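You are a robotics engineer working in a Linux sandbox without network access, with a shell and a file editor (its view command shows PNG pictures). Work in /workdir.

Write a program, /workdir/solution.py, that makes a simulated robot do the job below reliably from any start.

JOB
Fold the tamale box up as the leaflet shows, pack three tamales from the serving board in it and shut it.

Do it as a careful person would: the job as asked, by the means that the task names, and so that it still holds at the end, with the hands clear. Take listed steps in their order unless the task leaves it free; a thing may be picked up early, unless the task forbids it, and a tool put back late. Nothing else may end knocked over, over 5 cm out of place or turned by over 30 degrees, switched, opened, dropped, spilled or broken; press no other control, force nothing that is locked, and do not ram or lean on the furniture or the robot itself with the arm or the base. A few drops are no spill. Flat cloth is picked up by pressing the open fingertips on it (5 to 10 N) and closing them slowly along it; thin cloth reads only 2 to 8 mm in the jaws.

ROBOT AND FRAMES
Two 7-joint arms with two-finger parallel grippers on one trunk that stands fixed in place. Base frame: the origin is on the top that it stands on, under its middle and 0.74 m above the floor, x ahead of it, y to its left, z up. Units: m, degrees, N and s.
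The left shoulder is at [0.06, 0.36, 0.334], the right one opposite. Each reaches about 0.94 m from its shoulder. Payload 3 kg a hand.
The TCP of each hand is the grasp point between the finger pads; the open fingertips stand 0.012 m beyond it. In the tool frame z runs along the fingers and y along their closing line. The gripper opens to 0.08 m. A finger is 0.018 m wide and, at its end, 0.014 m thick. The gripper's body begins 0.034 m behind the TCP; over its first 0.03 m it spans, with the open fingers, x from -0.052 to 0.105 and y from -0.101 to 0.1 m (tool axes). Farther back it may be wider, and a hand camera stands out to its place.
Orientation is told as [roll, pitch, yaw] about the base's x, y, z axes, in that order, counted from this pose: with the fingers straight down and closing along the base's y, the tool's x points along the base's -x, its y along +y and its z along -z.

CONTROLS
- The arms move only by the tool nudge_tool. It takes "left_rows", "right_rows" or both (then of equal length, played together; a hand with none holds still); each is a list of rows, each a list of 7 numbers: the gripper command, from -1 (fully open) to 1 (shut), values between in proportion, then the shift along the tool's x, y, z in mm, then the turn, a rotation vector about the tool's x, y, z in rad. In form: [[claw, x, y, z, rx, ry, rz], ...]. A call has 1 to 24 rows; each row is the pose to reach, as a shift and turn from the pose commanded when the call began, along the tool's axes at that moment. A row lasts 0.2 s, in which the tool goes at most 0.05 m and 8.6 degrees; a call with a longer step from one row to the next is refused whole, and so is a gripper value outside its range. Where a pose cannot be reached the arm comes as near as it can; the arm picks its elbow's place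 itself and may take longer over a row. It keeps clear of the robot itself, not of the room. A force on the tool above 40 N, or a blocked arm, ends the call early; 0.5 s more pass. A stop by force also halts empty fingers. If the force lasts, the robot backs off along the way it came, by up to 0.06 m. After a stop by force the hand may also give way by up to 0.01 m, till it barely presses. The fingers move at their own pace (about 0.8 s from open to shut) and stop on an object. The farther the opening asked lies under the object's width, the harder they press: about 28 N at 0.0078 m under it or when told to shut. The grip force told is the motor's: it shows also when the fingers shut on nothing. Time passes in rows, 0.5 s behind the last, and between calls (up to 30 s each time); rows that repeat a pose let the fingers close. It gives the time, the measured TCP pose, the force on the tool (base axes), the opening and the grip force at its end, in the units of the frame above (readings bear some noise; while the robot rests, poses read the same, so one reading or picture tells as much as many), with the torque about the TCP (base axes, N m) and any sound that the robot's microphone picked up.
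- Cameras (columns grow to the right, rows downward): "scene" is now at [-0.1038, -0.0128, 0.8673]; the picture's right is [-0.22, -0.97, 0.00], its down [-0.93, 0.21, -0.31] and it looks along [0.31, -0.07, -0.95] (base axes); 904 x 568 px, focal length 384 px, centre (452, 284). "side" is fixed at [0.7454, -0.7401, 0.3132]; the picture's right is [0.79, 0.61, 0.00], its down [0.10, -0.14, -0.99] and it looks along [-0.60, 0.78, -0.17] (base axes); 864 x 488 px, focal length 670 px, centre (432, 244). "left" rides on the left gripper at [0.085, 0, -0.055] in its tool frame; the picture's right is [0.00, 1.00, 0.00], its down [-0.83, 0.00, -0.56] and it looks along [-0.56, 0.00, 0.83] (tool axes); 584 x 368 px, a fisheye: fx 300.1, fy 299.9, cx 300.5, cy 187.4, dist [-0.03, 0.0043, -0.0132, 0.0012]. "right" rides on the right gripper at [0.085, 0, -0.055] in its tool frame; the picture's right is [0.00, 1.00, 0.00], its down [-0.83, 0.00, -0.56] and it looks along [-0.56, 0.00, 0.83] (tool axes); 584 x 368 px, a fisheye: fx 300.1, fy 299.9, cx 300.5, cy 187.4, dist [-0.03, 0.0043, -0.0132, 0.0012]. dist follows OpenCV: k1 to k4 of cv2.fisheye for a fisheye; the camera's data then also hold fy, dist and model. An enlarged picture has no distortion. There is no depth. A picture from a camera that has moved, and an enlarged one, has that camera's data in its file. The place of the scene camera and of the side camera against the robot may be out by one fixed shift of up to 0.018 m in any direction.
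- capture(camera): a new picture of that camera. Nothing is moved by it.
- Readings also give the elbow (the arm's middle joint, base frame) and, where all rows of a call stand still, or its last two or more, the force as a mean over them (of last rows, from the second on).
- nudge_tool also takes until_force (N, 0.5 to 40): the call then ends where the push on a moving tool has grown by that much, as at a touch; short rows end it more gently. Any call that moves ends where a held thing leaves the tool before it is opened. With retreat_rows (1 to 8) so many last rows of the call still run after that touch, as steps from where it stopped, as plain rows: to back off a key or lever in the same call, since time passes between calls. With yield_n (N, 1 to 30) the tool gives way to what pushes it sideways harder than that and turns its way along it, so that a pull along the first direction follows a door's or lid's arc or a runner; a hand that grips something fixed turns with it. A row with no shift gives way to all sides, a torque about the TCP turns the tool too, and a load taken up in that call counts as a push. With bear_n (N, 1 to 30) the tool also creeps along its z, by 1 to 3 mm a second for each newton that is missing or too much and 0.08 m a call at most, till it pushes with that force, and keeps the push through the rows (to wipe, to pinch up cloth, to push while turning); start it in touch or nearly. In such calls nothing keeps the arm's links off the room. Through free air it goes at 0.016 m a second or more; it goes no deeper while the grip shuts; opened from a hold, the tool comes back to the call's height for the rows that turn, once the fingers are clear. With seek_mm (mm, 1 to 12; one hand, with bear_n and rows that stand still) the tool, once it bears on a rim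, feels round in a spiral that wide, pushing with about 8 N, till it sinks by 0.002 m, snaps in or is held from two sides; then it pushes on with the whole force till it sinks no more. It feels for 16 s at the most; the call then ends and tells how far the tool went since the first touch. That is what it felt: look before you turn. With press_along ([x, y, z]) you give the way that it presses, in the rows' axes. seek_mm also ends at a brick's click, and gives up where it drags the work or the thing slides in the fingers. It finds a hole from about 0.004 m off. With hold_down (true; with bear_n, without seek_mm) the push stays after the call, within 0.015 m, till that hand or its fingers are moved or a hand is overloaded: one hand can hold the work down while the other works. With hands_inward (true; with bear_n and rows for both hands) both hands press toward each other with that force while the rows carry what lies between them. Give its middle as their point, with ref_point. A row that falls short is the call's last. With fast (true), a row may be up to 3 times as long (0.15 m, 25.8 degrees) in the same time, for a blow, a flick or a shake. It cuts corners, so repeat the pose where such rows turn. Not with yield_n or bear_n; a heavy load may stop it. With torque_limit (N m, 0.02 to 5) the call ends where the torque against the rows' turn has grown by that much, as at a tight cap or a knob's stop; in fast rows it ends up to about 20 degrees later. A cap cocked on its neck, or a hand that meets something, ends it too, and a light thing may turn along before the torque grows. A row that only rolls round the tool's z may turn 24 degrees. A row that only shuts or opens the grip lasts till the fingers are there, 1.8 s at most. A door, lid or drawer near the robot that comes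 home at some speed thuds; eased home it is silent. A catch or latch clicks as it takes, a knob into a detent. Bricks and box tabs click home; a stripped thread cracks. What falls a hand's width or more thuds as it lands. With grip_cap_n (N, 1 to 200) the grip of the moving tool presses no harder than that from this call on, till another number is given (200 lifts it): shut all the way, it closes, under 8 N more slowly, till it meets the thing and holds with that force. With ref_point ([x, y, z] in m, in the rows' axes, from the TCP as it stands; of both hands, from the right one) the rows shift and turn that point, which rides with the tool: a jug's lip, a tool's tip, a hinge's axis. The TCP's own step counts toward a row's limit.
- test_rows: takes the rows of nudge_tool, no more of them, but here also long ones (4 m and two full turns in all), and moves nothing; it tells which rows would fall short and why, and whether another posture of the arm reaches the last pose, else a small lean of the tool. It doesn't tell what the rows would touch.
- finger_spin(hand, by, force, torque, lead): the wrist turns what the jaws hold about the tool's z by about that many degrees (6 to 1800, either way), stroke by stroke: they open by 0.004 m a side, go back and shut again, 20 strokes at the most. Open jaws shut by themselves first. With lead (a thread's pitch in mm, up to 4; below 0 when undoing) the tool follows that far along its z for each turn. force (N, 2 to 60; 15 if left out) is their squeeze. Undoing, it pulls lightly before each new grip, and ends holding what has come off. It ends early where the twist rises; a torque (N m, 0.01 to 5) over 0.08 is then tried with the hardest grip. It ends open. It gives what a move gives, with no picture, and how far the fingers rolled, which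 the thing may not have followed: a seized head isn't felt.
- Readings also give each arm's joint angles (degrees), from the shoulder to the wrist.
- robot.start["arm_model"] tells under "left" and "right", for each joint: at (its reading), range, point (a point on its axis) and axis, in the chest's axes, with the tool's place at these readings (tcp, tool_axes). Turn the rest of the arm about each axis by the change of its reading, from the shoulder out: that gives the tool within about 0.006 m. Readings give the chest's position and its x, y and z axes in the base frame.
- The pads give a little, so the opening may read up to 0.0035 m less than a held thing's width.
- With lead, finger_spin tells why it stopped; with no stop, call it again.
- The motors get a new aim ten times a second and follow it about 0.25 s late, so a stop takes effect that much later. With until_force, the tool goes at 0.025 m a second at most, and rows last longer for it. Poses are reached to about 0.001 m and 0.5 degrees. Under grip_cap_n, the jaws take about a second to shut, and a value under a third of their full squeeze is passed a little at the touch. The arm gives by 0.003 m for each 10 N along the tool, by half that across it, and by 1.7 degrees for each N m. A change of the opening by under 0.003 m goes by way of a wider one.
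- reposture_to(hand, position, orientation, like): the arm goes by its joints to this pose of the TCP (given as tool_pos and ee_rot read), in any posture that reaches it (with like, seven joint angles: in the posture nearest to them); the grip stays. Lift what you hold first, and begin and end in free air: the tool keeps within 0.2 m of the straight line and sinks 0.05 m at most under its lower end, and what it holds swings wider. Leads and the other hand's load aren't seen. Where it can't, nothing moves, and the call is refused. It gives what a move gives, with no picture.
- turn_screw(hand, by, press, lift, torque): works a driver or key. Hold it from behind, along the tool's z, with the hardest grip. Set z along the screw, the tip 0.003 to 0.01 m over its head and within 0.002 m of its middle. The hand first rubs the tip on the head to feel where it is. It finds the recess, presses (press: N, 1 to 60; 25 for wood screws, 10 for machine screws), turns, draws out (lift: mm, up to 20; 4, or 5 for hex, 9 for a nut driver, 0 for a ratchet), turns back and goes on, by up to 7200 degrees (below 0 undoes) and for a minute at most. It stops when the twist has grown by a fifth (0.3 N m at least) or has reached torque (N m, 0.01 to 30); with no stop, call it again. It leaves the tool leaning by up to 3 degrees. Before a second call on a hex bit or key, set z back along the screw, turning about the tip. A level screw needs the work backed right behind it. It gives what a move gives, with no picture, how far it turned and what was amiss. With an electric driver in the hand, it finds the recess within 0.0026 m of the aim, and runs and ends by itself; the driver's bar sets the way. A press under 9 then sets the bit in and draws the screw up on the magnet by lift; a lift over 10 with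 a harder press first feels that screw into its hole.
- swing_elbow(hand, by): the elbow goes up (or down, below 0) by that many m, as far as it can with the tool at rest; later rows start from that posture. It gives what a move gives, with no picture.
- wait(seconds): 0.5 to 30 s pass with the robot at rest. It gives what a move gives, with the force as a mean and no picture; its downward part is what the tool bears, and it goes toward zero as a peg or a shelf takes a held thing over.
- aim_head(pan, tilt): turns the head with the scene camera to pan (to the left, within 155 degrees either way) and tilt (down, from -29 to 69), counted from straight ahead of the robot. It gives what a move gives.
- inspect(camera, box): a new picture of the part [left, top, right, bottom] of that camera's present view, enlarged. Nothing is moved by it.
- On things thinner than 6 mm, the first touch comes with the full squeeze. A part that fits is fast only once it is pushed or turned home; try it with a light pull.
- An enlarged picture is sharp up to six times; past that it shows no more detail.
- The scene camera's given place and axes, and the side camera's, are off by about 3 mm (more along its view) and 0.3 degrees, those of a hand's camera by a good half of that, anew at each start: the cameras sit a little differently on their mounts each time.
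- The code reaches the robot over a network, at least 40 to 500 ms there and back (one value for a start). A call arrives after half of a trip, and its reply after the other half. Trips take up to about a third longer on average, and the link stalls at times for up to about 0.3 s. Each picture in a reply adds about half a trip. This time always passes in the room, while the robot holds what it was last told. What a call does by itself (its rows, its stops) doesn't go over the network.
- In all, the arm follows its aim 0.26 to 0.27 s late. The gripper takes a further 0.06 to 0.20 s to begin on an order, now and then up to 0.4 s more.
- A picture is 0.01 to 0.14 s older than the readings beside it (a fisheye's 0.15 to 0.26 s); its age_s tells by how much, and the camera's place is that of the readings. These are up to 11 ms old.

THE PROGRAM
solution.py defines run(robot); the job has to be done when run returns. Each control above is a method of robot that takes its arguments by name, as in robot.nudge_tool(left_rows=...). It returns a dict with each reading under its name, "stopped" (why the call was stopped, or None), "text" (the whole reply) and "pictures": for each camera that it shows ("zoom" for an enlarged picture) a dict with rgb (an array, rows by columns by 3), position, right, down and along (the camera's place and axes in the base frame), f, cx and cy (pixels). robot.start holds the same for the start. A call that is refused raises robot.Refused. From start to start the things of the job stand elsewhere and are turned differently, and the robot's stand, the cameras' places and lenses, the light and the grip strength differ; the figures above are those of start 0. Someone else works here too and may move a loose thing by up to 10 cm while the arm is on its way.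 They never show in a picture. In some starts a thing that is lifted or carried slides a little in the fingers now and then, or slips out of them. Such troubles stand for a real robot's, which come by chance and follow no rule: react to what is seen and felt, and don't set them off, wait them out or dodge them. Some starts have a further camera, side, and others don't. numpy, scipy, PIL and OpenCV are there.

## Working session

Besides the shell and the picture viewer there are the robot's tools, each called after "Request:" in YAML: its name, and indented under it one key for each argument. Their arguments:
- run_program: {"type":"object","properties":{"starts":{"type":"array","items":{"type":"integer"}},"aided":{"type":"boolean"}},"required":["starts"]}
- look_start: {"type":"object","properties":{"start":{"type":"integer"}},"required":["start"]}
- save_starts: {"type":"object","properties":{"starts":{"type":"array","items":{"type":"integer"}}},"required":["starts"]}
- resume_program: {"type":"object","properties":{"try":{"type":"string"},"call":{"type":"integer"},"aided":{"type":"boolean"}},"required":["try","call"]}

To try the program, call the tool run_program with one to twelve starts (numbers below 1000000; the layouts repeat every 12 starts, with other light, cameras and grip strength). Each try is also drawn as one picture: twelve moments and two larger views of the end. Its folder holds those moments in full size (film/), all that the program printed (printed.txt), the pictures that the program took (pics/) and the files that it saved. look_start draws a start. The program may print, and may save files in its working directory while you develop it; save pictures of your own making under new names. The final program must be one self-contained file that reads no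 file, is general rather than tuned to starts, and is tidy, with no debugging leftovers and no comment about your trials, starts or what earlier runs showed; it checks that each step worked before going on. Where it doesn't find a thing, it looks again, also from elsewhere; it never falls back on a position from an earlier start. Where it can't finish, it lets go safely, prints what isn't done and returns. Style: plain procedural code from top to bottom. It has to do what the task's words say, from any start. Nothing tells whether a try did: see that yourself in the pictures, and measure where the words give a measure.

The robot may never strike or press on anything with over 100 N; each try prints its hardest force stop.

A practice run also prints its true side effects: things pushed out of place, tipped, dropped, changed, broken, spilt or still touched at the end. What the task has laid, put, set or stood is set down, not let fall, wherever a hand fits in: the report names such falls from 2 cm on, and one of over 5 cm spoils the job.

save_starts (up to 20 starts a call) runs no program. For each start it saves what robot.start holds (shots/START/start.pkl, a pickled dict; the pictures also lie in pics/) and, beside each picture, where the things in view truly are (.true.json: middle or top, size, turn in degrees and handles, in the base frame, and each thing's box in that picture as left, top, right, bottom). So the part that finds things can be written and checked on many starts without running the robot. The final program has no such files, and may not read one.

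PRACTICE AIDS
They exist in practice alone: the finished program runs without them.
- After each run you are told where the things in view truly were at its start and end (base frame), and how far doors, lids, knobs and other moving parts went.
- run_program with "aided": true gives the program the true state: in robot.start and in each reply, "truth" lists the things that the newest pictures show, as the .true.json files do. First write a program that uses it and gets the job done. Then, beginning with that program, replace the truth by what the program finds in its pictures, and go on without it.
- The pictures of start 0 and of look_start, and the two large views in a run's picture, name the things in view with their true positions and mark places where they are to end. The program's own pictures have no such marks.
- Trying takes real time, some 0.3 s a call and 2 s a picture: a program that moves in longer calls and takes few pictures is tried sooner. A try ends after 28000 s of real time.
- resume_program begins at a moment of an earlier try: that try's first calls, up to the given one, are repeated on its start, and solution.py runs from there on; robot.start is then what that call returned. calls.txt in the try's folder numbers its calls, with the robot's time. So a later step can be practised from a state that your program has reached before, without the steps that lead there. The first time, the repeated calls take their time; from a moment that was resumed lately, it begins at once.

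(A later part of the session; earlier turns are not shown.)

```bash
cd /workdir; ls dev; wc -l dev/base.py dev/ops.py dev/e24.py dev/mock.py; cat dev/base.py
```

```text
base.py
e1.py
e10.py
e11.py
e12.py
e13.py
e14.py
e15.py
e16.py
e17.py
e18.py
e19.py
e2.py
e20.py
e21.py
e22.py
e23.py
e24.py
e25.py
e3.py
e4.py
e5.py
e6.py
e7.py
e8.py
e9.py
kin.py
last.sh
lib0.py
lib1.py
mock.py
mont.py
ops.py
ops_old.py
ops_old2.py
opt.py
r1.py
r2.py
util.py
  129 dev/base.py
   84 dev/ops.py
   23 dev/e24.py
  100 dev/mock.py
  336 total
import numpy as np, cv2, time
from scipy.spatial.transform import Rotation as Rot
DOWN = np.diag([-1.0, 1.0, -1.0])
X, Y, Z = np.eye(3)
OPEN, SHUT = -1.0, 1.0
class S: pass
class Abort(Exception): pass
def rot(axis, deg): return Rot.from_rotvec(np.asarray(axis, float) * np.radians(deg)).as_matrix()
def cs(a): return np.cos(np.radians(a)), np.sin(np.radians(a))
def claw(w): return float(np.clip(1 - w / 40, -1, 1))
def reading(h, name): return S.last[S.arm[h] + '_' + name]
def measured(h):
    R = S.M @ Rot.from_euler('xyz', reading(h, 'ee_rot'), degrees=True).as_matrix() @ DOWN @ S.M
    return 1000 * S.M @ reading(h, 'tool_pos'), R
def force(h):
    f = S.last.get(S.arm[h] + '_mean force', reading(h, 'wrist_force'))
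    return rot(Z, -S.box[2]) @ S.M @ f
def begin(robot, m):
    S.robot = robot; S.last = robot.start; S.m = m; S.M = np.diag([1.0, m, 1.0])
    S.arm = {'L': 'left', 'F': 'right'} if m > 0 else {'L': 'right', 'F': 'left'}
    S.cmd = {h: measured(h) for h in 'LF'}
    S.grip = {h: claw(1000 * reading(h, 'opening')) for h in 'LF'}
    S.box = np.zeros(3); S.model = getattr(S, 'model', None) or robot.start.get('arm_model') or __import__('pickle').load(open('/workdir/shots/0/start.pkl', 'rb'))['arm_model']
def pose(x, y, z, yaw=0, lx=0, ly=0, frame=(0, 0, 0)):
    F = rot(Z, frame[2])
    R = F @ rot(Y, lx) @ rot(X, -ly) @ rot(Z, yaw) @ DOWN
    return F @ [x, y, z] + [frame[0], frame[1], 0] - 12 * R[:, 2], R
def at(x, y, z, yaw=0, lx=0, ly=0): return pose(x, y, z, yaw, lx, ly, S.box)
def tip(h, p=None):
    p, R = p or measured(h)
    return rot(Z, -S.box[2]) @ (p + 12 * R[:, 2] - [S.box[0], S.box[1], 0])
def shifted(p, x=0, y=0, z=0): return p[0] + rot(Z, S.box[2]) @ [x, y, z], p[1]
def between(a, b, t):
    return a[0] + (b[0] - a[0]) * t, a[1] @ Rot.from_rotvec(Rot.from_matrix(a[1].T @ b[1]).as_rotvec() * t).as_matrix()
def row(base, p, g):
    turn = S.m * S.M @ Rot.from_matrix(base[1].T @ p[1]).as_rotvec()
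    return [float(v) for v in (g, *(S.M @ base[1].T @ (p[0] - base[0])), *turn)]
def move(step=40, turn=8.0, settle=0, tag='', L=None, F=None, **kw):
    paths = {h: p for h, p in (('L', L), ('F', F)) if p}
    seq = {h: [] for h in paths}; cur = dict(S.cmd); g = dict(S.grip)
    for i in range(len(next(iter(paths.values())))):
        k = 1
        for h in paths:
            w = paths[h][i]
            k = max(k, np.linalg.norm(w[0] - cur[h][0]) / step, np.degrees(Rot.from_matrix(cur[h][1].T @ w[1]).magnitude()) / turn)
        k = int(np.ceil(k - 1e-6))
        for h in paths:
            w = paths[h][i]
            if len(w) > 2: g[h] = w[2]
            seq[h] += [(between(cur[h], w, (j + 1) / k), g[h]) for j in range(k)]
            cur[h] = w[:2]
    for h in paths: seq[h] += [seq[h][-1]] * settle
    n = len(seq[h])
    for part in np.array_split(np.arange(n), -(-n // 24)):
        args = {S.arm[h] + '_rows': [row(S.cmd[h], *seq[h][i]) for i in part] for h in paths}
        S.last = S.robot.nudge_tool(**args, **kw)
        for h in paths: S.cmd[h], S.grip[h] = seq[h][part[-1]]
        extra = [k for k in S.last if 'out of reach' in k]
        if extra: print('   SHORT', tag, [(k[:5], S.last[k][:150]) for k in extra])
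        if S.last['stopped'] or extra: break
    show(tag, paths)
    if S.last['stopped']:
        for h in 'LF': S.cmd[h] = measured(h)
    elif extra or 'bear_n' in kw:
        for h in paths: S.cmd[h] = measured(h)
    if extra or (S.last['stopped'] and 'until_force' not in kw):
        for h in 'LF': posture(h)
        S.fails = getattr(S, 'fails', 0) + 1
        if S.fails > getattr(S, 'allow', 0): raise Abort()
    return S.last
def grip(h, g, settle=1, **kw): return move(**{h: [(*S.cmd[h], g)]}, settle=settle, **kw)
# ---- practice helpers
def r1(v): return '[' + ' '.join(f'{x:.1f}' for x in v) + ']'
def things(): return {t['name'].replace('tamale box ', ''): t for t in S.last.get('truth', [])}
def hinges():
    near, far = ('left', 'right') if S.m > 0 else ('right', 'left')
    out = []
    for k, v in sorted(things().items()):
        if 'now' in v and abs(v['now']) > 1.5:
            k = k.replace(near, 'N').replace(far, 'F').replace('front ear', 'fe').replace('back ear', 'be').replace('lid wing', 'wg').replace('side', 's').replace(' wall', '').replace('wall ', '').replace(' ', '')
            out.append(f"{k}={v['now']:.0f}")
    for k in ('box leaflet', 'serving board'):
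        if k in things():
            c = 1000 * np.array(things()[k]['centre']); S.seen = getattr(S, 'seen', {})
            if np.abs(c - S.seen.setdefault(k, c)).max() > 1.5: out.append(f'MOVED {k} {r1(c - S.seen[k])}'); S.seen[k] = c
    b = things().get('tamale box')
    if b: out.append(f"box={r1(truepose())}" + (f" tilt={b['tilt']}" if b['tilt'] else ''))
    return ' '.join(out)
def truepose():
    b = things()['tamale box']
    yaw = b['yaw'] if S.m > 0 else 180 - b['yaw']
    return np.array([1000 * b['centre'][0], 1000 * S.m * b['centre'][1], (yaw + 180) % 360 - 180])
def show(tag, hands):
    st = S.last['stopped'] or ''
    if getattr(S, 'verbose', 0):
        for h in hands: print(f"   {h} {[int(v) for v in measured(h)[0]]} q", [int(v) for v in reading(h, 'joint angles')])
    if (not tag or tag in ('swing', 'park')) and not st:
        text = hinges()
        if 'MOVED' in text: print('   ', S.last['t'], text)
        return
    s = f"{tag} t={S.last['t']:.0f}"
    for h in hands: s += f" {h}={r1(tip(h))} e={r1(tip(h) - tip(h, S.cmd[h]))} f={r1(force(h))} q4,5={int(reading(h, 'joint angles')[3])},{int(reading(h, 'joint angles')[4])}"
    print(s, 'touch' if 'as much as was asked' in st else st[:160], '|', hinges())
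def snap(*cams):
    for c in cams:
        try: S.last = {**S.last, 'truth': S.robot.capture(camera=c).get('truth', [])}
        except S.robot.Refused: pass
    print('   SNAP', hinges())
def reach(h, poses):
    r = S.robot.test_rows(**{S.arm[h] + '_rows': [row(S.cmd[h], p, S.grip[h]) for p in poses]})
    return r['text'][:170]
def aided_begin(robot):
    b = [t for t in robot.start['truth'] if t['name'] == 'tamale box'][0]
    begin(robot, 1 if abs(b['yaw']) < 90 else -1)
    S.box = truepose(); hinges()
def press(h, p, newtons, tag=''):
    move(**{h: [shifted(p, z=10)]}, settle=2)
    move(**{h: [shifted(p, z=-newtons / 3.3)]}, step=2.5, settle=3, tag=tag)
import re
def first_short(h, via, poses):
    t = S.robot.test_rows(**{S.arm[h] + '_rows': [row(S.cmd[h], p, S.grip[h]) for p in via + poses]})['text']
    m = re.search(r'fall short: row ([\d, ]+) \(row \d+: ([^;]*)', t)
    if not m: return len(poses), ''
    k = [int(v) for v in m.group(1).split(',')]
    return k[0] - 1 - len(via), m.group(2).replace("the arm would meet the robot's ", '').replace(' at its end (1 is at the shoulder)', '').replace('joint ', 'j')
def posture(h): print('   ', h, 'q', [int(v) for v in reading(h, 'joint angles')], 'elbow', [int(v) for v in 1000 * S.M @ reading(h, 'elbow')])
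def run(robot):
    try: main(robot)
    except Abort: snap('side'); print('ABORTED')
```

```bash
cd /workdir; cat dev/ops.py; echo ------; cat dev/e24.py; echo ------; cat dev/mock.py
```

```text
def swing(h, wrist):
    for k in range(4):
        miss = reading(h, 'joint angles')[4] - wrist
        if -12 < miss < 7: break
        S.last = S.robot.swing_elbow(hand=S.arm[h], by=-np.sign(miss) * max(abs(miss), 11) / 1000)
        if any('out of reach' in k for k in S.last): break
    show('swing', h)
def locate():
    S.last = S.robot.wait(seconds=0.5); S.box = truepose()
def lift(h, dz=60):
    move(**{h: [shifted(S.cmd[h], z=dz)]}, step=25)
PARK = {'L': (350, 170, 320, -60), 'F': (330, -170, 220, 45)}
def park(*hands, via=()):
    move(**{h: list(via) + [pose(*PARK[h])] for h in hands}, settle=1, tag='park')
    for h in hands: swing(h, -10)
def spot(x, y):
    """The place on the flat blank (box frame) nearest to a place on the table."""
    p = (rot(Z, -S.box[2]) @ [x - S.box[0], y - S.box[1], 0])[:2]
    return min((np.clip(p, lo, hi) for lo, hi in (([-100, -65], [100, 65]), ([-50, -125], [50, 200]))), key=lambda q: np.hypot(*(q - p)))
def slide(goal, x, y, yaw):
    start = S.box
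    move(F=[(*at(x, y, 75, yaw), OPEN), at(x, y, 13, yaw)], step=25, settle=2)
    move(F=[at(x, y, 0, yaw)], step=2.5, settle=3, tag='press')
    move(F=[pose(x, y, 0, yaw, frame=start + t * (goal - start)) for t in np.linspace(0, 1, 5)[1:]], step=4.5, turn=3, settle=2, tag='slide')
    move(F=[shifted(S.cmd['F'], z=75)], step=25); locate()
def fetch(goal):
    for k in range(5):
        miss = np.array(goal) - S.box
        if np.hypot(*miss[:2]) < 9 and abs(miss[2]) < 4: return
        slide(S.box + 1.1 * miss, *spot(170, 70), 20 - S.box[2] - miss[2] / 2)
def against(point, normals, yaw, lx=0, ly=0):
    """Pose whose shut fingertips touch the planes through a point (box frame)."""
    R = pose(0, 0, 0, yaw, lx, ly)[1]; point = np.array(point, float)
    for n in normals:
        v = -R.T @ n
        point = point + n * (5.5 * abs(v[0]) + 14 * abs(v[1]) - 3.5 * v[2] + 3.5 * np.hypot(v[0], v[2]))
    return at(*point, yaw, lx, ly)
def hold_down(h, x, y, yaw, newtons=23):
    move(**{h: [at(x, y, 12, yaw)]}, step=25, settle=2)
    move(**{h: [at(x, y, -4, yaw)]}, step=2.5, settle=3)
    move(**{h: [shifted(S.cmd[h], z=-np.clip((newtons - force(h)[2]) / 3, -3, 5))]}, step=2.5, settle=2, tag='hold')
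def raise_flap(h, hinge, u, width, hand0, hand1, push, final=92):
    go = lambda path, **kw: move(**{h: path}, **kw)
    hinge = np.array([*hinge, 0.0]); hand0 = np.array(hand0, float); hand1 = np.array(hand1, float)
    edge = lambda out, z: against(hinge + u * out + Z * z, [u, Z], *(hand0 + (hand1 - hand0) * np.clip(1 - out / (width - 6), 0, 1)))
    height = lambda: (tip(h) - tip(h, edge(width, 0)))[2]
    go([edge(width + 5, 12)], step=18, settle=1)
    go([edge(width + 5, 3)], step=3, settle=2)
    offset = height() - 3
    go([edge(width + 5, -0.6 - offset)], step=0.6, settle=2, tag='land')
    low = 0.7 - min(offset, 1.0) * 0.5
    out = width - push / 3
    go([edge(width + 5, low), edge(width + 5, low), edge(out, low)], step=1.0, settle=3, tag='push')
    for k in range(3):
        miss = push - u @ force(h)
        if miss < 1.5 or hasattr(S, 'mock'): break
        out -= min(miss / 2.2, 4)
        go([edge(out, low)], step=1.2, settle=2, tag='push')
    off = 0 if hasattr(S, 'mock') else u @ (tip(h) - tip(h, edge(width, 0))) + 0.5
    S.box[:2] += (rot(Z, S.box[2]) @ u * off)[:2]; out -= off
    arc = lambda a: edge(out - width * (1 - cs(a)[0]), low + (width - 4) * cs(a)[1])
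    go([arc(a) for a in np.arange(3, 46, 3)], settle=1, tag='arc45')
    for a in np.arange(45, final, 12): go([arc(b) for b in a + np.arange(3, 13, 3)], settle=1, tag=f'arc{a + 12}')
    go([shifted(S.cmd[h], *(u[:2] * 6), 10), shifted(S.cmd[h], *(u[:2] * 25), 30)], step=6, settle=1, tag='back')
def wall_pose(s, y, r, lean, yaw, out=0):
    c, n = cs(lean)
    return at(s * (86.5 + out - r * n), y, 1.5 + r * c, yaw, -s * lean)
def pinch(h, s, y, yaw, out=12, width=70, r=16):
    move(**{h: [(*wall_pose(s, y, 65, 0, yaw, out), claw(width))]}, settle=2)
    move(**{h: [wall_pose(s, y, r, 0, yaw, out)]}, step=12, settle=1)
    move(**{h: [(*wall_pose(s, y, r, 0, yaw, out * (1 - t)), claw(width * (1 - t))) for t in np.linspace(0, 1, 8)[1:]]}, settle=4, tag='pinch')
    S.hold = (h, s, y, yaw, r); S.lean = 0
def tilt(lean):
    h, s, y, yaw, r = S.hold
    move(**{h: [wall_pose(s, y, r, a, yaw) for a in np.linspace(S.lean, lean, 8)[1:]]}, settle=2, tag='lean'); S.lean = lean
def carry(goal):
    h, s, y, yaw, r = S.hold; start = S.box; path = []
    for t in np.linspace(0, 1, 5)[1:]:
        S.box = start + t * (np.array(goal) - start); path.append(wall_pose(s, y, r, S.lean, yaw))
    move(**{h: path}, step=10, turn=4, settle=2, tag='carry')
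def release():
    h, s, y, yaw, r = S.hold
    move(**{h: [(*wall_pose(s, y, r, S.lean, yaw, 10 * t), claw(60 * t)) for t in (0.25, 0.5, 0.75, 1)]}, settle=2)
    move(**{h: [wall_pose(s, y, 75, S.lean, yaw, 10)]}, step=15, tag='release')
------
def sides(foot):
    move(**{h: [(np.r_[S.cmd[h][0][:2], 330], S.cmd[h][1])] for h in 'LF'})
    park('L', 'F')
    move(F=[pose(230, -30, 170, 20), pose(170, 70, 80, 20)]); swing('F', -35); locate()
    fetch([min(165, foot - 185), 115, 10])
    move(F=[(*at(-20, -5, 50, 15), OPEN)]); swing('F', -52)
    hold_down('F', -55, -5, 15)
    move(L=[(*at(175, 5, 170, 0, 22), SHUT), at(160, 5, 80, 0, 15)], tag='come'); swing('L', -35)
    raise_flap('L', (86.5, 5), X, 52, (0, 0, 0), (0, 28, 0), 14)
    park('L', via=[at(170, 5, 170, 0, 22)]); lift('F', 80); park('F', via=[pose(200, -40, 140, 30)]); locate()
    move(L=[pose(280, 80, 220, -80), wall_pose(1, -45, 70, 0, -90, 12)], tag='come'); swing('L', -30)
    pinch('L', 1, -45, -90); tilt(26)
    carry([min(227, foot - 120), 135, 11]); release(); park('L', via=[pose(280, 100, 200, -80)]); locate()
    move(F=[(*pose(200, 0, 170, 10), SHUT), at(-100, -15, 70, 0, 15)], tag='come'); swing('F', -42); move(F=[at(-153, -15, 30, 0, 15)], tag='come')
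    move(L=[(*at(100, -10, 160, -35, 15), OPEN), at(80, -10, 80, -35, 10)], tag='come'); swing('L', -55)
    hold_down('L', 62, -10, -35)
    raise_flap('F', (-86.5, -15), -X, 52, (0, 15, 0), (0, 0, 0), 14)
    move(F=[at(-130, -15, 75, 0, 10)])
    lift('L', 70); park('L', via=[at(100, -10, 160, -35, 15)]); locate()
def main(robot):
    aided_begin(robot); S.allow = 0
    sides(getattr(S, 'foot', 370))
    snap('side')
------
"""kinematic stand-in: python3 dev/mock.py eN [foot] ; prints clearances per tagged move (canonical frame, m=+1)"""
import sys; sys.path.insert(0, '/workdir/dev')
from kin import *
HAND = np.array([[0, y, -57, 23] for y in np.linspace(-77, 77, 9)] + [[0, y, -82, 28] for y in np.linspace(-72, 72, 7)] + [[-36, 0, -60, 17], [90, 0, -62, 16], [65, 0, -72, 9], [40, 0, -82, 12], [-30, -30, -125, 28]], float)
def parts(h, q, w=0):
    p, R, P, A = fk(h, q); out = {}
    def cap(n, a, b, r): out[n] = np.array([np.r_[x, r] for x in np.linspace(a, b, max(2, int(np.linalg.norm(b - a) / 22)))])
    u = (P[2] - P[1]) / np.linalg.norm(P[2] - P[1]); f = A[4] * np.sign(A[4] @ (P[4] - P[3])); side = -A[5] if h == 'L' else A[5]
    cap('col', P[0] - [0, 0, 300], P[0], 62); cap('l2', P[1] - 60 * A[1], P[1] + 60 * A[1], 60); cap('l3', P[1], P[2] - 70 * u, 60)
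    cap('elb', P[3] - 55 * A[3], P[3] + 55 * A[3], 58); cap('fore', P[4] - 310 * f, P[4] - 210 * f, 58)
    cap('strip', P[4] - 200 * f + 70 * side, P[4] - 60 * f + 80 * side, 28); cap('wrist', P[4] + 70 * side, P[4] - 10 * side, 50)
    z = R[:, 2]; cap('l7', p - 260 * z, p - 140 * z, 44)
    H = np.vstack([HAND[:-1], [[0, s * (w / 2 + 7), zz, 9] for s in (1, -1) for zz in (3, -12, -26)]])
    out['hand'] = np.c_[H[:, :3] @ R.T + p, H[:, 3]]
    return out
def flat(d, keys=None):
    keys = keys or list(d); return np.vstack([d[k] for k in keys]), sum(([k] * len(d[k]) for k in keys), [])
def near(a, b):
    D = np.linalg.norm(a[0][:, None, :3] - b[0][None, :, :3], axis=2) - a[0][:, None, 3] - b[0][None, :, 3]
    i, j = np.unravel_index(D.argmin(), D.shape); return D[i, j], a[1][i] + '/' + b[1][j]
POLES = (np.vstack([np.c_[np.linspace([0, 0, 0], [-104, s * 20, 867], 45), np.full(45, 13)] for s in (1, -1)]), [''] * 90)
def clear(q, w, foot, hands='LF'):
    d = {h: parts(h, q[h], w[h]) for h in 'LF'}; a = {h: flat(d[h]) for h in 'LF'}
    out = {'arms': near(a['L'], a['F'])}
    for h in hands:
        out[h + 'pole'] = near(a[h], POLES)
        out[h + 'self'] = near(flat(d[h], ['strip', 'wrist', 'l7', 'hand']), flat(d[h], ['col', 'l2', 'l3']))
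        b = a[h][0]; zc = np.clip((b[:, 2] + 0.5 * (b[:, 0] - foot)) / 1.25, 0, 265)
        e = np.linalg.norm(b[:, :3] - np.c_[foot + 0.5 * zc, np.clip(b[:, 1], -40, 420), zc], axis=1) * np.where((b[:, 0] > foot + 0.5 * b[:, 2]) & (b[:, 2] < 265) & (b[:, 1] > -40), -1, 1) - b[:, 3]
        out[h + 'leaf'] = (e.min(), a[h][1][e.argmin()])
        m = np.minimum(q[h] - LO, HI - q[h]); out[h + 'lim'] = (m.min(), f'j{m.argmin() + 1}')
    return out
LIMIT = {'arms': 45, 'pole': 40, 'self': 35, 'leaf': 12, 'lim': 6}
class Mock:
    class Refused(Exception): pass
    def __init__(s, foot=350):
        s.q = {'L': np.array([25.11, 8.71, 4.27, 111.68, -0.74, 59.64, 29.68]), 'F': np.array([1.94, -18.21, 4.53, 147.43, 1.82, 50.75, 5.11])}
        s.w = {'L': 80, 'F': 80}; s.t = 0; s.foot = foot; s.worst = {}; s.start = s.read()
    def read(s):
        r = {'t': s.t, 'stopped': None, 'text': '', 'truth': []}
        for h, n in (('L', 'left'), ('F', 'right')):
            p, R, P, A = fk(h, s.q[h])
            r.update({n + '_tool_pos': p / 1000, n + '_ee_rot': Rot.from_matrix(R @ DOWN).as_euler('xyz', degrees=True), n + '_opening': s.w[h] / 1000,
                      n + '_wrist_force': np.zeros(3), n + '_joint angles': s.q[h], n + '_elbow': P[3] / 1000})
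        return r
    def note(s, hands):
        for k, v in clear(s.q, s.w, s.foot, hands).items():
            if k not in s.worst or v[0] < s.worst[k][0]: s.worst[k] = v
    def nudge_tool(s, left_rows=None, right_rows=None, **kw):
        rows = {h: r for h, r in (('L', left_rows), ('F', right_rows)) if r}; base = {h: fk(h, s.q[h])[:2] for h in rows}; last = None
        for i in range(len(next(iter(rows.values())))):
            for h in rows:
                r = rows[h][i]; p, R = base[h]; goal = (p + R @ r[1:4], R @ Rot.from_rotvec(r[4:]).as_matrix()); cur = fk(h, s.q[h])[:2]
                n = 1 + int(np.linalg.norm(goal[0] - cur[0]) / 15)
                for t in np.linspace(0, 1, n + 1)[1:]:
                    q = ik(h, between(cur, goal, t), s.q[h])
                    if q is None: s.worst[h + 'lim'] = (-99, 'ik')
                    else: s.q[h] = q
                s.w[h] = (1 - r[0]) * 40
            s.t += 0.2
            qq = np.r_[s.q['L'], s.q['F']]
            if last is None or np.abs(qq - last).max() > 1.5: s.note(list(rows)); last = qq
        s.note(list(rows)); s.t += 0.9
        return s.read()
    def wait(s, seconds): s.t += seconds + 0.5; return s.read()
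    def capture(s, camera): return s.read()
    def swing_elbow(s, hand, by):
        h = 'L' if hand == 'left' else 'F'; goal = fk(h, s.q[h])[:2]; z = lambda q: fk(h, q)[2][3][2]; want = z(s.q[h]) + 1000 * by
        prev = None; extra = {}
        for k in range(150):
            v = np.linalg.svd(jac(h, s.q[h])[2])[2][-1]; v = v * (np.sign(v[6] - v[4]) * -np.sign(by) if prev is None else np.sign(v @ prev)); prev = v
            q = ik(h, goal, s.q[h] + 3 * v)
            if (z(s.q[h]) - want) * np.sign(by) > -5: break
            if by > 0 and z(q) < z(s.q[h]) + 0.15 * (abs(v[0]) < 0.6): extra = {'out of reach': 1}; break
            s.q[h] = q
            if k % 3 == 0: s.note([h])
        s.t += 1.3; return {**s.read(), **extra}
    def reposture_to(s, hand, position, orientation, like):
        h = 'L' if hand == 'left' else 'F'; goal = (1000 * np.array(position), Rot.from_euler('xyz', orientation, degrees=True).as_matrix() @ DOWN)
        q1 = min(manifold(h, goal, like, 3, 30), key=lambda q: np.linalg.norm(q - like)); q0 = s.q[h]
        a = fk(h, q0)[0]; dev = np.zeros(3)
        for t in np.linspace(0, 1, 20):
            s.q[h] = q0 + t * (q1 - q0); s.note([h]); d = fk(h, s.q[h])[0] - a - t * (goal[0] - a); dev = max(dev, d, key=np.linalg.norm)
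        print('   wander', np.round(dev))
        s.t += 4; return s.read()
    def report(s):
        bad = [f"{k}={v[0]:.0f}({v[1]})" for k, v in s.worst.items() if v[0] < LIMIT.get(k, LIMIT.get(k[1:]))]
        s.worst = {}; return ' '.join(bad)
if __name__ == '__main__':
    exec(open('/workdir/dev/base.py').read()); exec(open('/workdir/dev/ops.py').read()); exec(open(f'/workdir/dev/{sys.argv[1]}.py').read())
    def show(tag, hands):
        bad = S.robot.report()
        if bad or (tag and len(sys.argv) > 3): print(f"{tag:8s} t={S.last['t']:.0f}", *[f"{h}{np.round(measured(h)[0]).astype(int).tolist()} q{np.round(S.robot.q[h]).astype(int).tolist()}".replace(', ', ',') for h in hands], '!!' * bool(bad), bad)
    def aided_begin(robot): begin(robot, 1); S.box = np.array([139, 133, 6.0]); S.mock = True; S.foot = robot.foot
    def locate(): pass
    def posture(h): pass
    def snap(*a): pass
    real_slide = slide
    def slide(goal, *a): real_slide(goal, *a); S.box = S.box + (goal - S.box) / 1.1
    main(Mock(float(sys.argv[2]) if len(sys.argv) > 2 else 350))
```

```bash
cd /workdir; ls runs | tail -12; ls shots/7/pics; cat dev/kin.py; cat dev/util.py; cat dev/mont.py; cat dev/last.sh; cat dev/ops_old2.py | sed -n 1,200p | head -120
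```

```text
027_start7
028_start3
029_start7
030_start7
031_start7
032_start7
033_start7
034_start7
035_start7
036_start7
037_start7
038_start7
000_left.json
000_left.png
000_left.true.json
000_right.json
000_right.png
000_right.true.json
000_scene.json
000_scene.png
000_scene.true.json
000_side.json
000_side.png
000_side.true.json
"""offline arm model in the canonical frame (mm). L = left arm, F = right arm (family B)"""
import numpy as np, pickle
from scipy.spatial.transform import Rotation as Rot
from scipy.optimize import least_squares
exec(open('/workdir/dev/base.py').read())
AM = pickle.load(open('/workdir/shots/0/start.pkl', 'rb'))['arm_model']
ARM = {'L': AM['left'], 'F': AM['right']}
LO, HI = np.array(ARM['L']['range']).T
def rodr(a, t):
    K = np.array([[0, -a[2], a[1]], [a[2], 0, -a[0]], [-a[1], a[0], 0]]); return np.eye(3) + np.sin(t) * K + (1 - np.cos(t)) * K @ K
def fk(h, q):
    m = ARM[h]; R = np.eye(3); t = np.zeros(3); P = []; A = []
    for i in range(7):
        p = np.array(m['point'][i]) * 1000 + [0, 0, 334]; a = np.array(m['axis'][i]); a = a / np.linalg.norm(a)
        P.append(R @ p + t); A.append(R @ a)
        Ri = rodr(a, np.radians(q[i] - m['at'][i]))
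        t = t + R @ (p - Ri @ p); R = R @ Ri
    return R @ (np.array(m['tcp']) * 1000 + [0, 0, 334]) + t, R @ np.array(m['tool_axes']).T, np.array(P), np.array(A)
def jac(h, q):
    p, R, P, A = fk(h, q)
    return p, R, np.vstack([np.cross(A, p - P).T / 1000, A.T])
def ik(h, goal, q, n=40):
    q = np.array(q, float)
    for k in range(n):
        p, R, J = jac(h, q)
        e = np.r_[(goal[0] - p) / 1000, Rot.from_matrix(goal[1] @ R.T).as_rotvec()]
        if np.linalg.norm(e) < 1e-4: return q
        d = J.T @ np.linalg.solve(J @ J.T + 1e-5 * np.eye(6), e)
        q += np.degrees(d * min(1, 0.4 / np.abs(d).max()))
    return None
def manifold(h, goal, q0, step=4, n=150):
    """self-motion curve through the solution nearest q0"""
    q = ik(h, goal, q0, 200); out = []
    if q is None: return out
    for sgn in (1, -1):
        c = q.copy(); prev = None; part = []
        for k in range(n):
            v = np.linalg.svd(jac(h, c)[2])[2][-1]
            v = v * (np.sign(v[2]) * sgn if prev is None else np.sign(v @ prev)); prev = v
            c = ik(h, goal, c + step * v)
            if c is None or np.abs(c[[0, 2, 4]]).max() > 175: break
            part.append(c)
        out = part[::-1] + [q] + out if sgn < 0 else part
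    return out
def margin(q): return np.minimum(q - LO, HI - q).min()
def box_pts(lo, hi, s=9):
    g = np.stack(np.meshgrid(*[np.linspace(a, b, max(2, int((b - a) / s) + 1)) for a, b in zip(lo, hi)]), -1).reshape(-1, 3)
    return g[((g == lo) | (g == hi)).any(1)]
def hand_pts(w=0):
    parts = [box_pts([-22, -100, -60], [22, 100, -34]), box_pts([-28, -100, -100], [28, 100, -60]), box_pts([-52, -14, -78], [-22, 14, -44]),
             box_pts([-11, -12, -22], [11, 12, 0]) @ rot(Y, -34).T + [85, 0, -55], np.linspace([25, 0, -85], [85, 0, -60], 8)]
    for s in (1, -1): parts += [box_pts([-9, w / 2, -8], [9, w / 2 + 14, 12], 5) * [1, s, 1], box_pts([-10, w / 2, -34], [10, w / 2 + 25, -22], 6) * [1, s, 1]]
    return np.vstack(parts)
def spheres(h, q):
    p, R, P, A = fk(h, q); out = []
    def cap(a, b, r): out.extend([np.r_[x, r] for x in np.linspace(a, b, max(2, int(np.linalg.norm(b - a) / 25)))])
    u = (P[2] - P[1]) / np.linalg.norm(P[2] - P[1]); f = A[4] * np.sign(A[4] @ (P[4] - P[3]))
    cap(P[0] - [0, 0, 330], P[0], 60); cap(P[1] - 60 * A[1], P[1] + 60 * A[1], 60); cap(P[1], P[2] - 70 * u, 60)
    cap(P[3] - 55 * A[3], P[3] + 55 * A[3], 58); cap(P[4] - 310 * f, P[4] - 210 * f, 58)
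    side = -A[5] if h == 'L' else A[5]
    cap(P[4] - 200 * f + 70 * side, P[4] - 60 * f + 80 * side, 28); cap(P[4] + 70 * side, P[4] - 10 * side, 50)
    z = R[:, 2]; cap(p - 260 * z, p - 140 * z, 44)
    return np.array(out)
POLE = np.array([np.r_[x, 13] for x in np.linspace([0, 0, 0], [-120, -10, 850], 40)])
def dist(a, b): return (np.linalg.norm(a[:, None, :3] - b[None, :, :3], axis=2) - a[:, None, 3] - b[None, :, 3]).min()
def body(h, q, w=0):
    p, R = fk(h, q)[:2]; H = hand_pts(w) @ R.T + p
    return np.vstack([spheres(h, q), np.c_[H, np.zeros(len(H))]])
def leaflet(b, foot=315):
    ok = (b[:, 2] - b[:, 3] < 265) & (b[:, 1] + b[:, 3] > -20)
    return (((foot + 0.5 * b[ok, 2] - b[ok, 0]) / 1.118) - b[ok, 3]).min()
NOM = {'L': [40, 0, 0, 150, 0, 30, 40], 'F': [40, 0, 0, 150, 0, 30, 40]}
def scan(h, goal, q0=None, every=6):
    for q in manifold(h, goal, q0 or NOM[h])[::every]:
        if margin(q) > 0:
            P = fk(h, q)[2]; b = body(h, q)
            print(np.round(q).astype(int), 'm %.0f' % margin(q), 'E', np.round(P[3]).astype(int), 'W', np.round(P[4]).astype(int), 'pole %.0f leaf %.0f' % (dist(b, POLE), leaflet(b)))
import numpy as np, json, cv2
from PIL import Image
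def load(p):
    c=json.load(open(p[:-4]+'.json')); c['rgb']=np.array(Image.open(p).convert('RGB')); return c
def project(c,P):
    P=np.asarray(P,float)
    d=P-np.array(c['position']); x=d@np.array(c['right']); y=d@np.array(c['down']); z=d@np.array(c['along'])
    if c.get('model')=='fisheye':
        r=np.hypot(x,y)+1e-12; th=np.arctan2(r,z); k=c['dist']
        td=th*(1+k[0]*th**2+k[1]*th**4+k[2]*th**6+k[3]*th**8)
        return np.stack([c['f']*td*x/r+c['cx'],c['fy']*td*y/r+c['cy']],-1)
    return np.stack([c['f']*x/z+c['cx'],c['f']*y/z+c['cy']],-1)
def rect(c,cx,cy,yaw,xr,yr,res,z=0.003):
    xs=np.arange(xr[0],xr[1],res); ys=np.arange(yr[1],yr[0],-res)
    X,Y=np.meshgrid(xs,ys); a=np.radians(yaw)
    P=np.stack([cx+X*np.cos(a)-Y*np.sin(a),cy+X*np.sin(a)+Y*np.cos(a),X*0+z],-1)
    uv=project(c,P).astype(np.float32)
    return cv2.remap(c['rgb'],uv[...,0],uv[...,1],cv2.INTER_CUBIC)
import sys
from PIL import Image
def mont(files,cols=2,w=None,out='/tmp/m.png'):
    ims=[Image.open(f).convert('RGB') for f in files]
    w=w or max(i.width for i in ims)
    ims=[i.resize((w,int(i.height*w/i.width)),Image.LANCZOS) for i in ims]
    h=max(i.height for i in ims); rows=(len(ims)+cols-1)//cols
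    W=Image.new('RGB',(w*cols,h*rows))
    for k,i in enumerate(ims): W.paste(i,((k%cols)*w,(k//cols)*h))
    W.save(out)
if __name__=='__main__': mont(sys.argv[3:],int(sys.argv[1]),int(sys.argv[2]))
#!/bin/bash
d=runs/$(ls runs | tail -1); echo $d; cut -c1-${2:-190} $d/printed.txt | tail -${1:-60}
def locate():
    S.last = S.robot.wait(seconds=0.5); S.box = truepose()
def lift(h, dz=60):
    move(**{h: [shifted(S.cmd[h], z=dz)]}, step=25)
PARK = {'L': (390, 170, 300, -60), 'F': (380, -170, 200, 45)}
def reset(h):
    if abs(reading(h, 'joint angles')[2]) > 30:
        posture(h); S.last = S.robot.swing_elbow(hand=S.arm[h], by=0.25); print('   swing', S.last['t'], S.last['stopped']); posture(h)
def park(*hands, via=()):
    move(**{h: list(via) + [pose(*PARK[h])] for h in hands}, settle=1)
    for h in hands: reset(h)
OUTLINE = np.array([(80, -186), (87, -128), (127, -128), (138, -109), (138, 112), (126, 243), (82, 265), (65, 310)] * 2, float) * np.repeat([[1, 1], [-1, 1]], 8, 0)
def spot(x, y):
    """The place on the flat blank (box frame) nearest to a place on the table."""
    p = (rot(Z, -S.box[2]) @ [x - S.box[0], y - S.box[1], 0])[:2]
    return min((np.clip(p, lo, hi) for lo, hi in (([-118, -55], [118, 55]), ([-62, -162], [62, 230]))), key=lambda q: np.hypot(*(q - p)))
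def slide(goal, spots):
    start = S.box
    move(**{h: [(*at(x, y, 75, yaw - start[2]), SHUT), at(x, y, 13, yaw - start[2])] for h, (x, y, yaw) in spots.items()}, settle=2)
    move(**{h: [at(x, y, 1.0, yaw - start[2])] for h, (x, y, yaw) in spots.items()}, step=2.5, settle=3, tag='press')
    move(**{h: [pose(x, y, 1.0, yaw - start[2], frame=start + t * (goal - start)) for t in np.linspace(0, 1, 5)[1:]] for h, (x, y, yaw) in spots.items()}, step=5, settle=2, tag='slide')
    move(**{h: [shifted(S.cmd[h], z=75)] for h in spots}, step=25); locate()
def fetch(goal):
    for k in range(5):
        target = np.array([*goal, S.box[2]])
        if np.hypot(*(target - S.box)[:2]) < 11: return
        slide(S.box + 1.15 * (target - S.box), {'F': (*spot(170, 40), 30)})
def against(point, normals, yaw, lx=0, ly=0):
    """Pose whose shut fingertips touch the planes through a point (box frame)."""
    R = pose(0, 0, 0, yaw, lx, ly)[1]; point = np.array(point, float)
    for n in normals:
        v = -R.T @ n
        point = point + n * (5.5 * abs(v[0]) + 14 * abs(v[1]) - 3.5 * v[2] + 3.5 * np.hypot(v[0], v[2]))
    return at(*point, yaw, lx, ly)
def hold_down(h, x, y, yaw, newtons=23, lx=0):
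    move(**{h: [(*at(x, y, 70, yaw, lx), OPEN), at(x, y, 12, yaw, lx)]}, step=25, settle=2)
    move(**{h: [at(x, y, -4, yaw, lx)]}, step=2.5, settle=3)
    move(**{h: [shifted(S.cmd[h], z=-np.clip((newtons - force(h)[2]) / 3, -3, 5))]}, step=2.5, settle=2, tag='hold')
def raise_flap(h, hinge, u, width, hand0, hand1, push, final=80, slide=0):
    go = lambda path, **kw: move(**{h: path}, **kw)
    hinge = np.array([*hinge, 0.0]); along = np.cross(Z, u); hand0 = np.array(hand0, float); hand1 = np.array(hand1, float)
    edge = lambda out, z, t=0: against(hinge + u * out + Z * z + along * slide * t, [u, Z], *(hand0 + (hand1 - hand0) * t))
    height = lambda: (tip(h) - tip(h, edge(0, 0)))[2]
    go([(*edge(width + 5, 12), SHUT)], step=18, settle=1)
    go([edge(width + 5, 3)], step=3, settle=2)
    offset = height() - 3
    go([edge(width + 5, -0.6 - offset)], step=0.6, settle=2, tag='land')
    low = 0.7 - min(offset, 1.0) * 0.5
    out = width - push / 3
    go([edge(width + 5, low), edge(width + 5, low), edge(out, low)], step=1.0, settle=3, tag='push')
    for k in range(3):
        miss = push - u @ force(h)
        if miss < 1.5 or hasattr(S, 'mock'): break
        out -= min(miss / 2.2, 4)
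        go([edge(out, low)], step=1.2, settle=2, tag='push')
    off = 0 if hasattr(S, 'mock') else u @ (tip(h) - tip(h, edge(width, 0))) + 0.5
    S.box[:2] += (rot(Z, S.box[2]) @ u * off)[:2]; out -= off
    go([edge(out - width * (1 - cs(a)[0]), low + (width - 4) * cs(a)[1]) for a in np.arange(3, 61, 3)], settle=1, tag='arc60')
    if final < 0:
        for a in (68, 76, 84, 92, 100):
            go([edge(width * cs(a)[0] - 3, low + (width - 4) * cs(a)[1], (a - 60) / 40)], step=2.5, settle=1, tag=f'arc{a}')
        go([edge(width * 0.3, width + 8, 1), edge(width * 0.5, 75, 1)], step=6, settle=1, tag='back')
        return
    go([edge(width * 0.9, width * 0.85), edge(width + 3, width * 0.55), edge(width + 3, 8)], step=6, settle=1, tag='drop')
    def face(a):
        c, n = cs(a); normal = n * u - c * Z
        return against(hinge + along * slide + 1.5 * (Z + normal) + 0.58 * width * (c * u + n * Z), [normal], *hand1)
    go([edge(width * 0.85, 10), edge(width * 0.65, 24, 0.3), edge(width * 0.3, 28, 0.8)] + [face(a) for a in np.linspace(90, final, 4)], step=5, settle=2, tag='up')
    go([face(90), edge(width * 0.75, 34, 1), edge(width * 0.75, 65, 1)], step=10, settle=1, tag='back')
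def fold_ear(h, s, e, hand0, hand1, final=125):
    hand0 = np.array(hand0, float); hand1 = np.array(hand1, float)
    def push(a, gap=0, z=14):
        c, n = cs(a); normal = np.array([s * c, e * n, 0])
        return against(np.array([s * 86.5, e * 71, z]) + 32 * np.array([-s * n, e * c, 0]) + (1.5 + gap) * normal, [normal], *(hand0 + (hand1 - hand0) * a / final))
    move(**{h: [(*push(0, 34, 75), SHUT), push(0, 34)]}, step=20, settle=1, tag='ear')
    move(**{h: [push(a) for a in np.linspace(0, 60, 4)]}, step=8, settle=1, tag='ear60')
    move(**{h: [push(a) for a in np.linspace(75, final, 5)]}, step=8, settle=2, tag='earmax')
    move(**{h: [push(a) for a in np.linspace(final, 60, 4)[1:]] + [push(60, 8), push(60, 8, 80)]}, step=14, settle=1, tag='earoff')
def wall_pose(s, y, r, lean, yaw, out=0):
    c, n = cs(lean)
    return at(s * (86.5 + out - r * n), y, 1.5 + r * c, yaw, -s * lean)
def pinch(h, s, y, yaw, out=12, width=70, r=16):
    move(**{h: [(*wall_pose(s, y, 65, 0, yaw, out), claw(width))]}, settle=2)
    move(**{h: [wall_pose(s, y, r, 0, yaw, out)]}, step=12, settle=1)
    move(**{h: [(*wall_pose(s, y, r, 0, yaw, out * (1 - t)), claw(width * (1 - t))) for t in np.linspace(0, 1, 8)[1:]]}, settle=4, tag='pinch')
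    print('   opening', reading(h, 'opening'))
    S.hold = (h, s, y, yaw, r)
def crease(lean=28):
    h, s, y, yaw, r = S.hold
    move(**{h: [wall_pose(s, y, r, a, yaw) for a in np.linspace(0, lean, 8)[1:]]}, settle=3, tag='lean')
    move(**{h: [wall_pose(s, y, r, a, yaw) for a in np.linspace(lean, 0, 5)[1:]]}, settle=1, tag='upright')
def carry(goal):
    h, s, y, yaw, r = S.hold; start = S.box; path = []
    for t in np.linspace(0, 1, 5)[1:]:
        S.box = start + t * (np.array(goal) - start); path.append(wall_pose(s, y, r, 0, yaw))
    move(**{h: path}, step=10, turn=4, settle=2, tag='carry')
def release():
    h, s, y, yaw, r = S.hold
    move(**{h: [(*wall_pose(s, y, r, 0, yaw, 10 * t), claw(45 * t)) for t in (0.25, 0.5, 0.75, 1)]}, settle=2)
    move(**{h: [wall_pose(s, y, 70, 0, yaw, 10)]}, step=15, tag='release')
```

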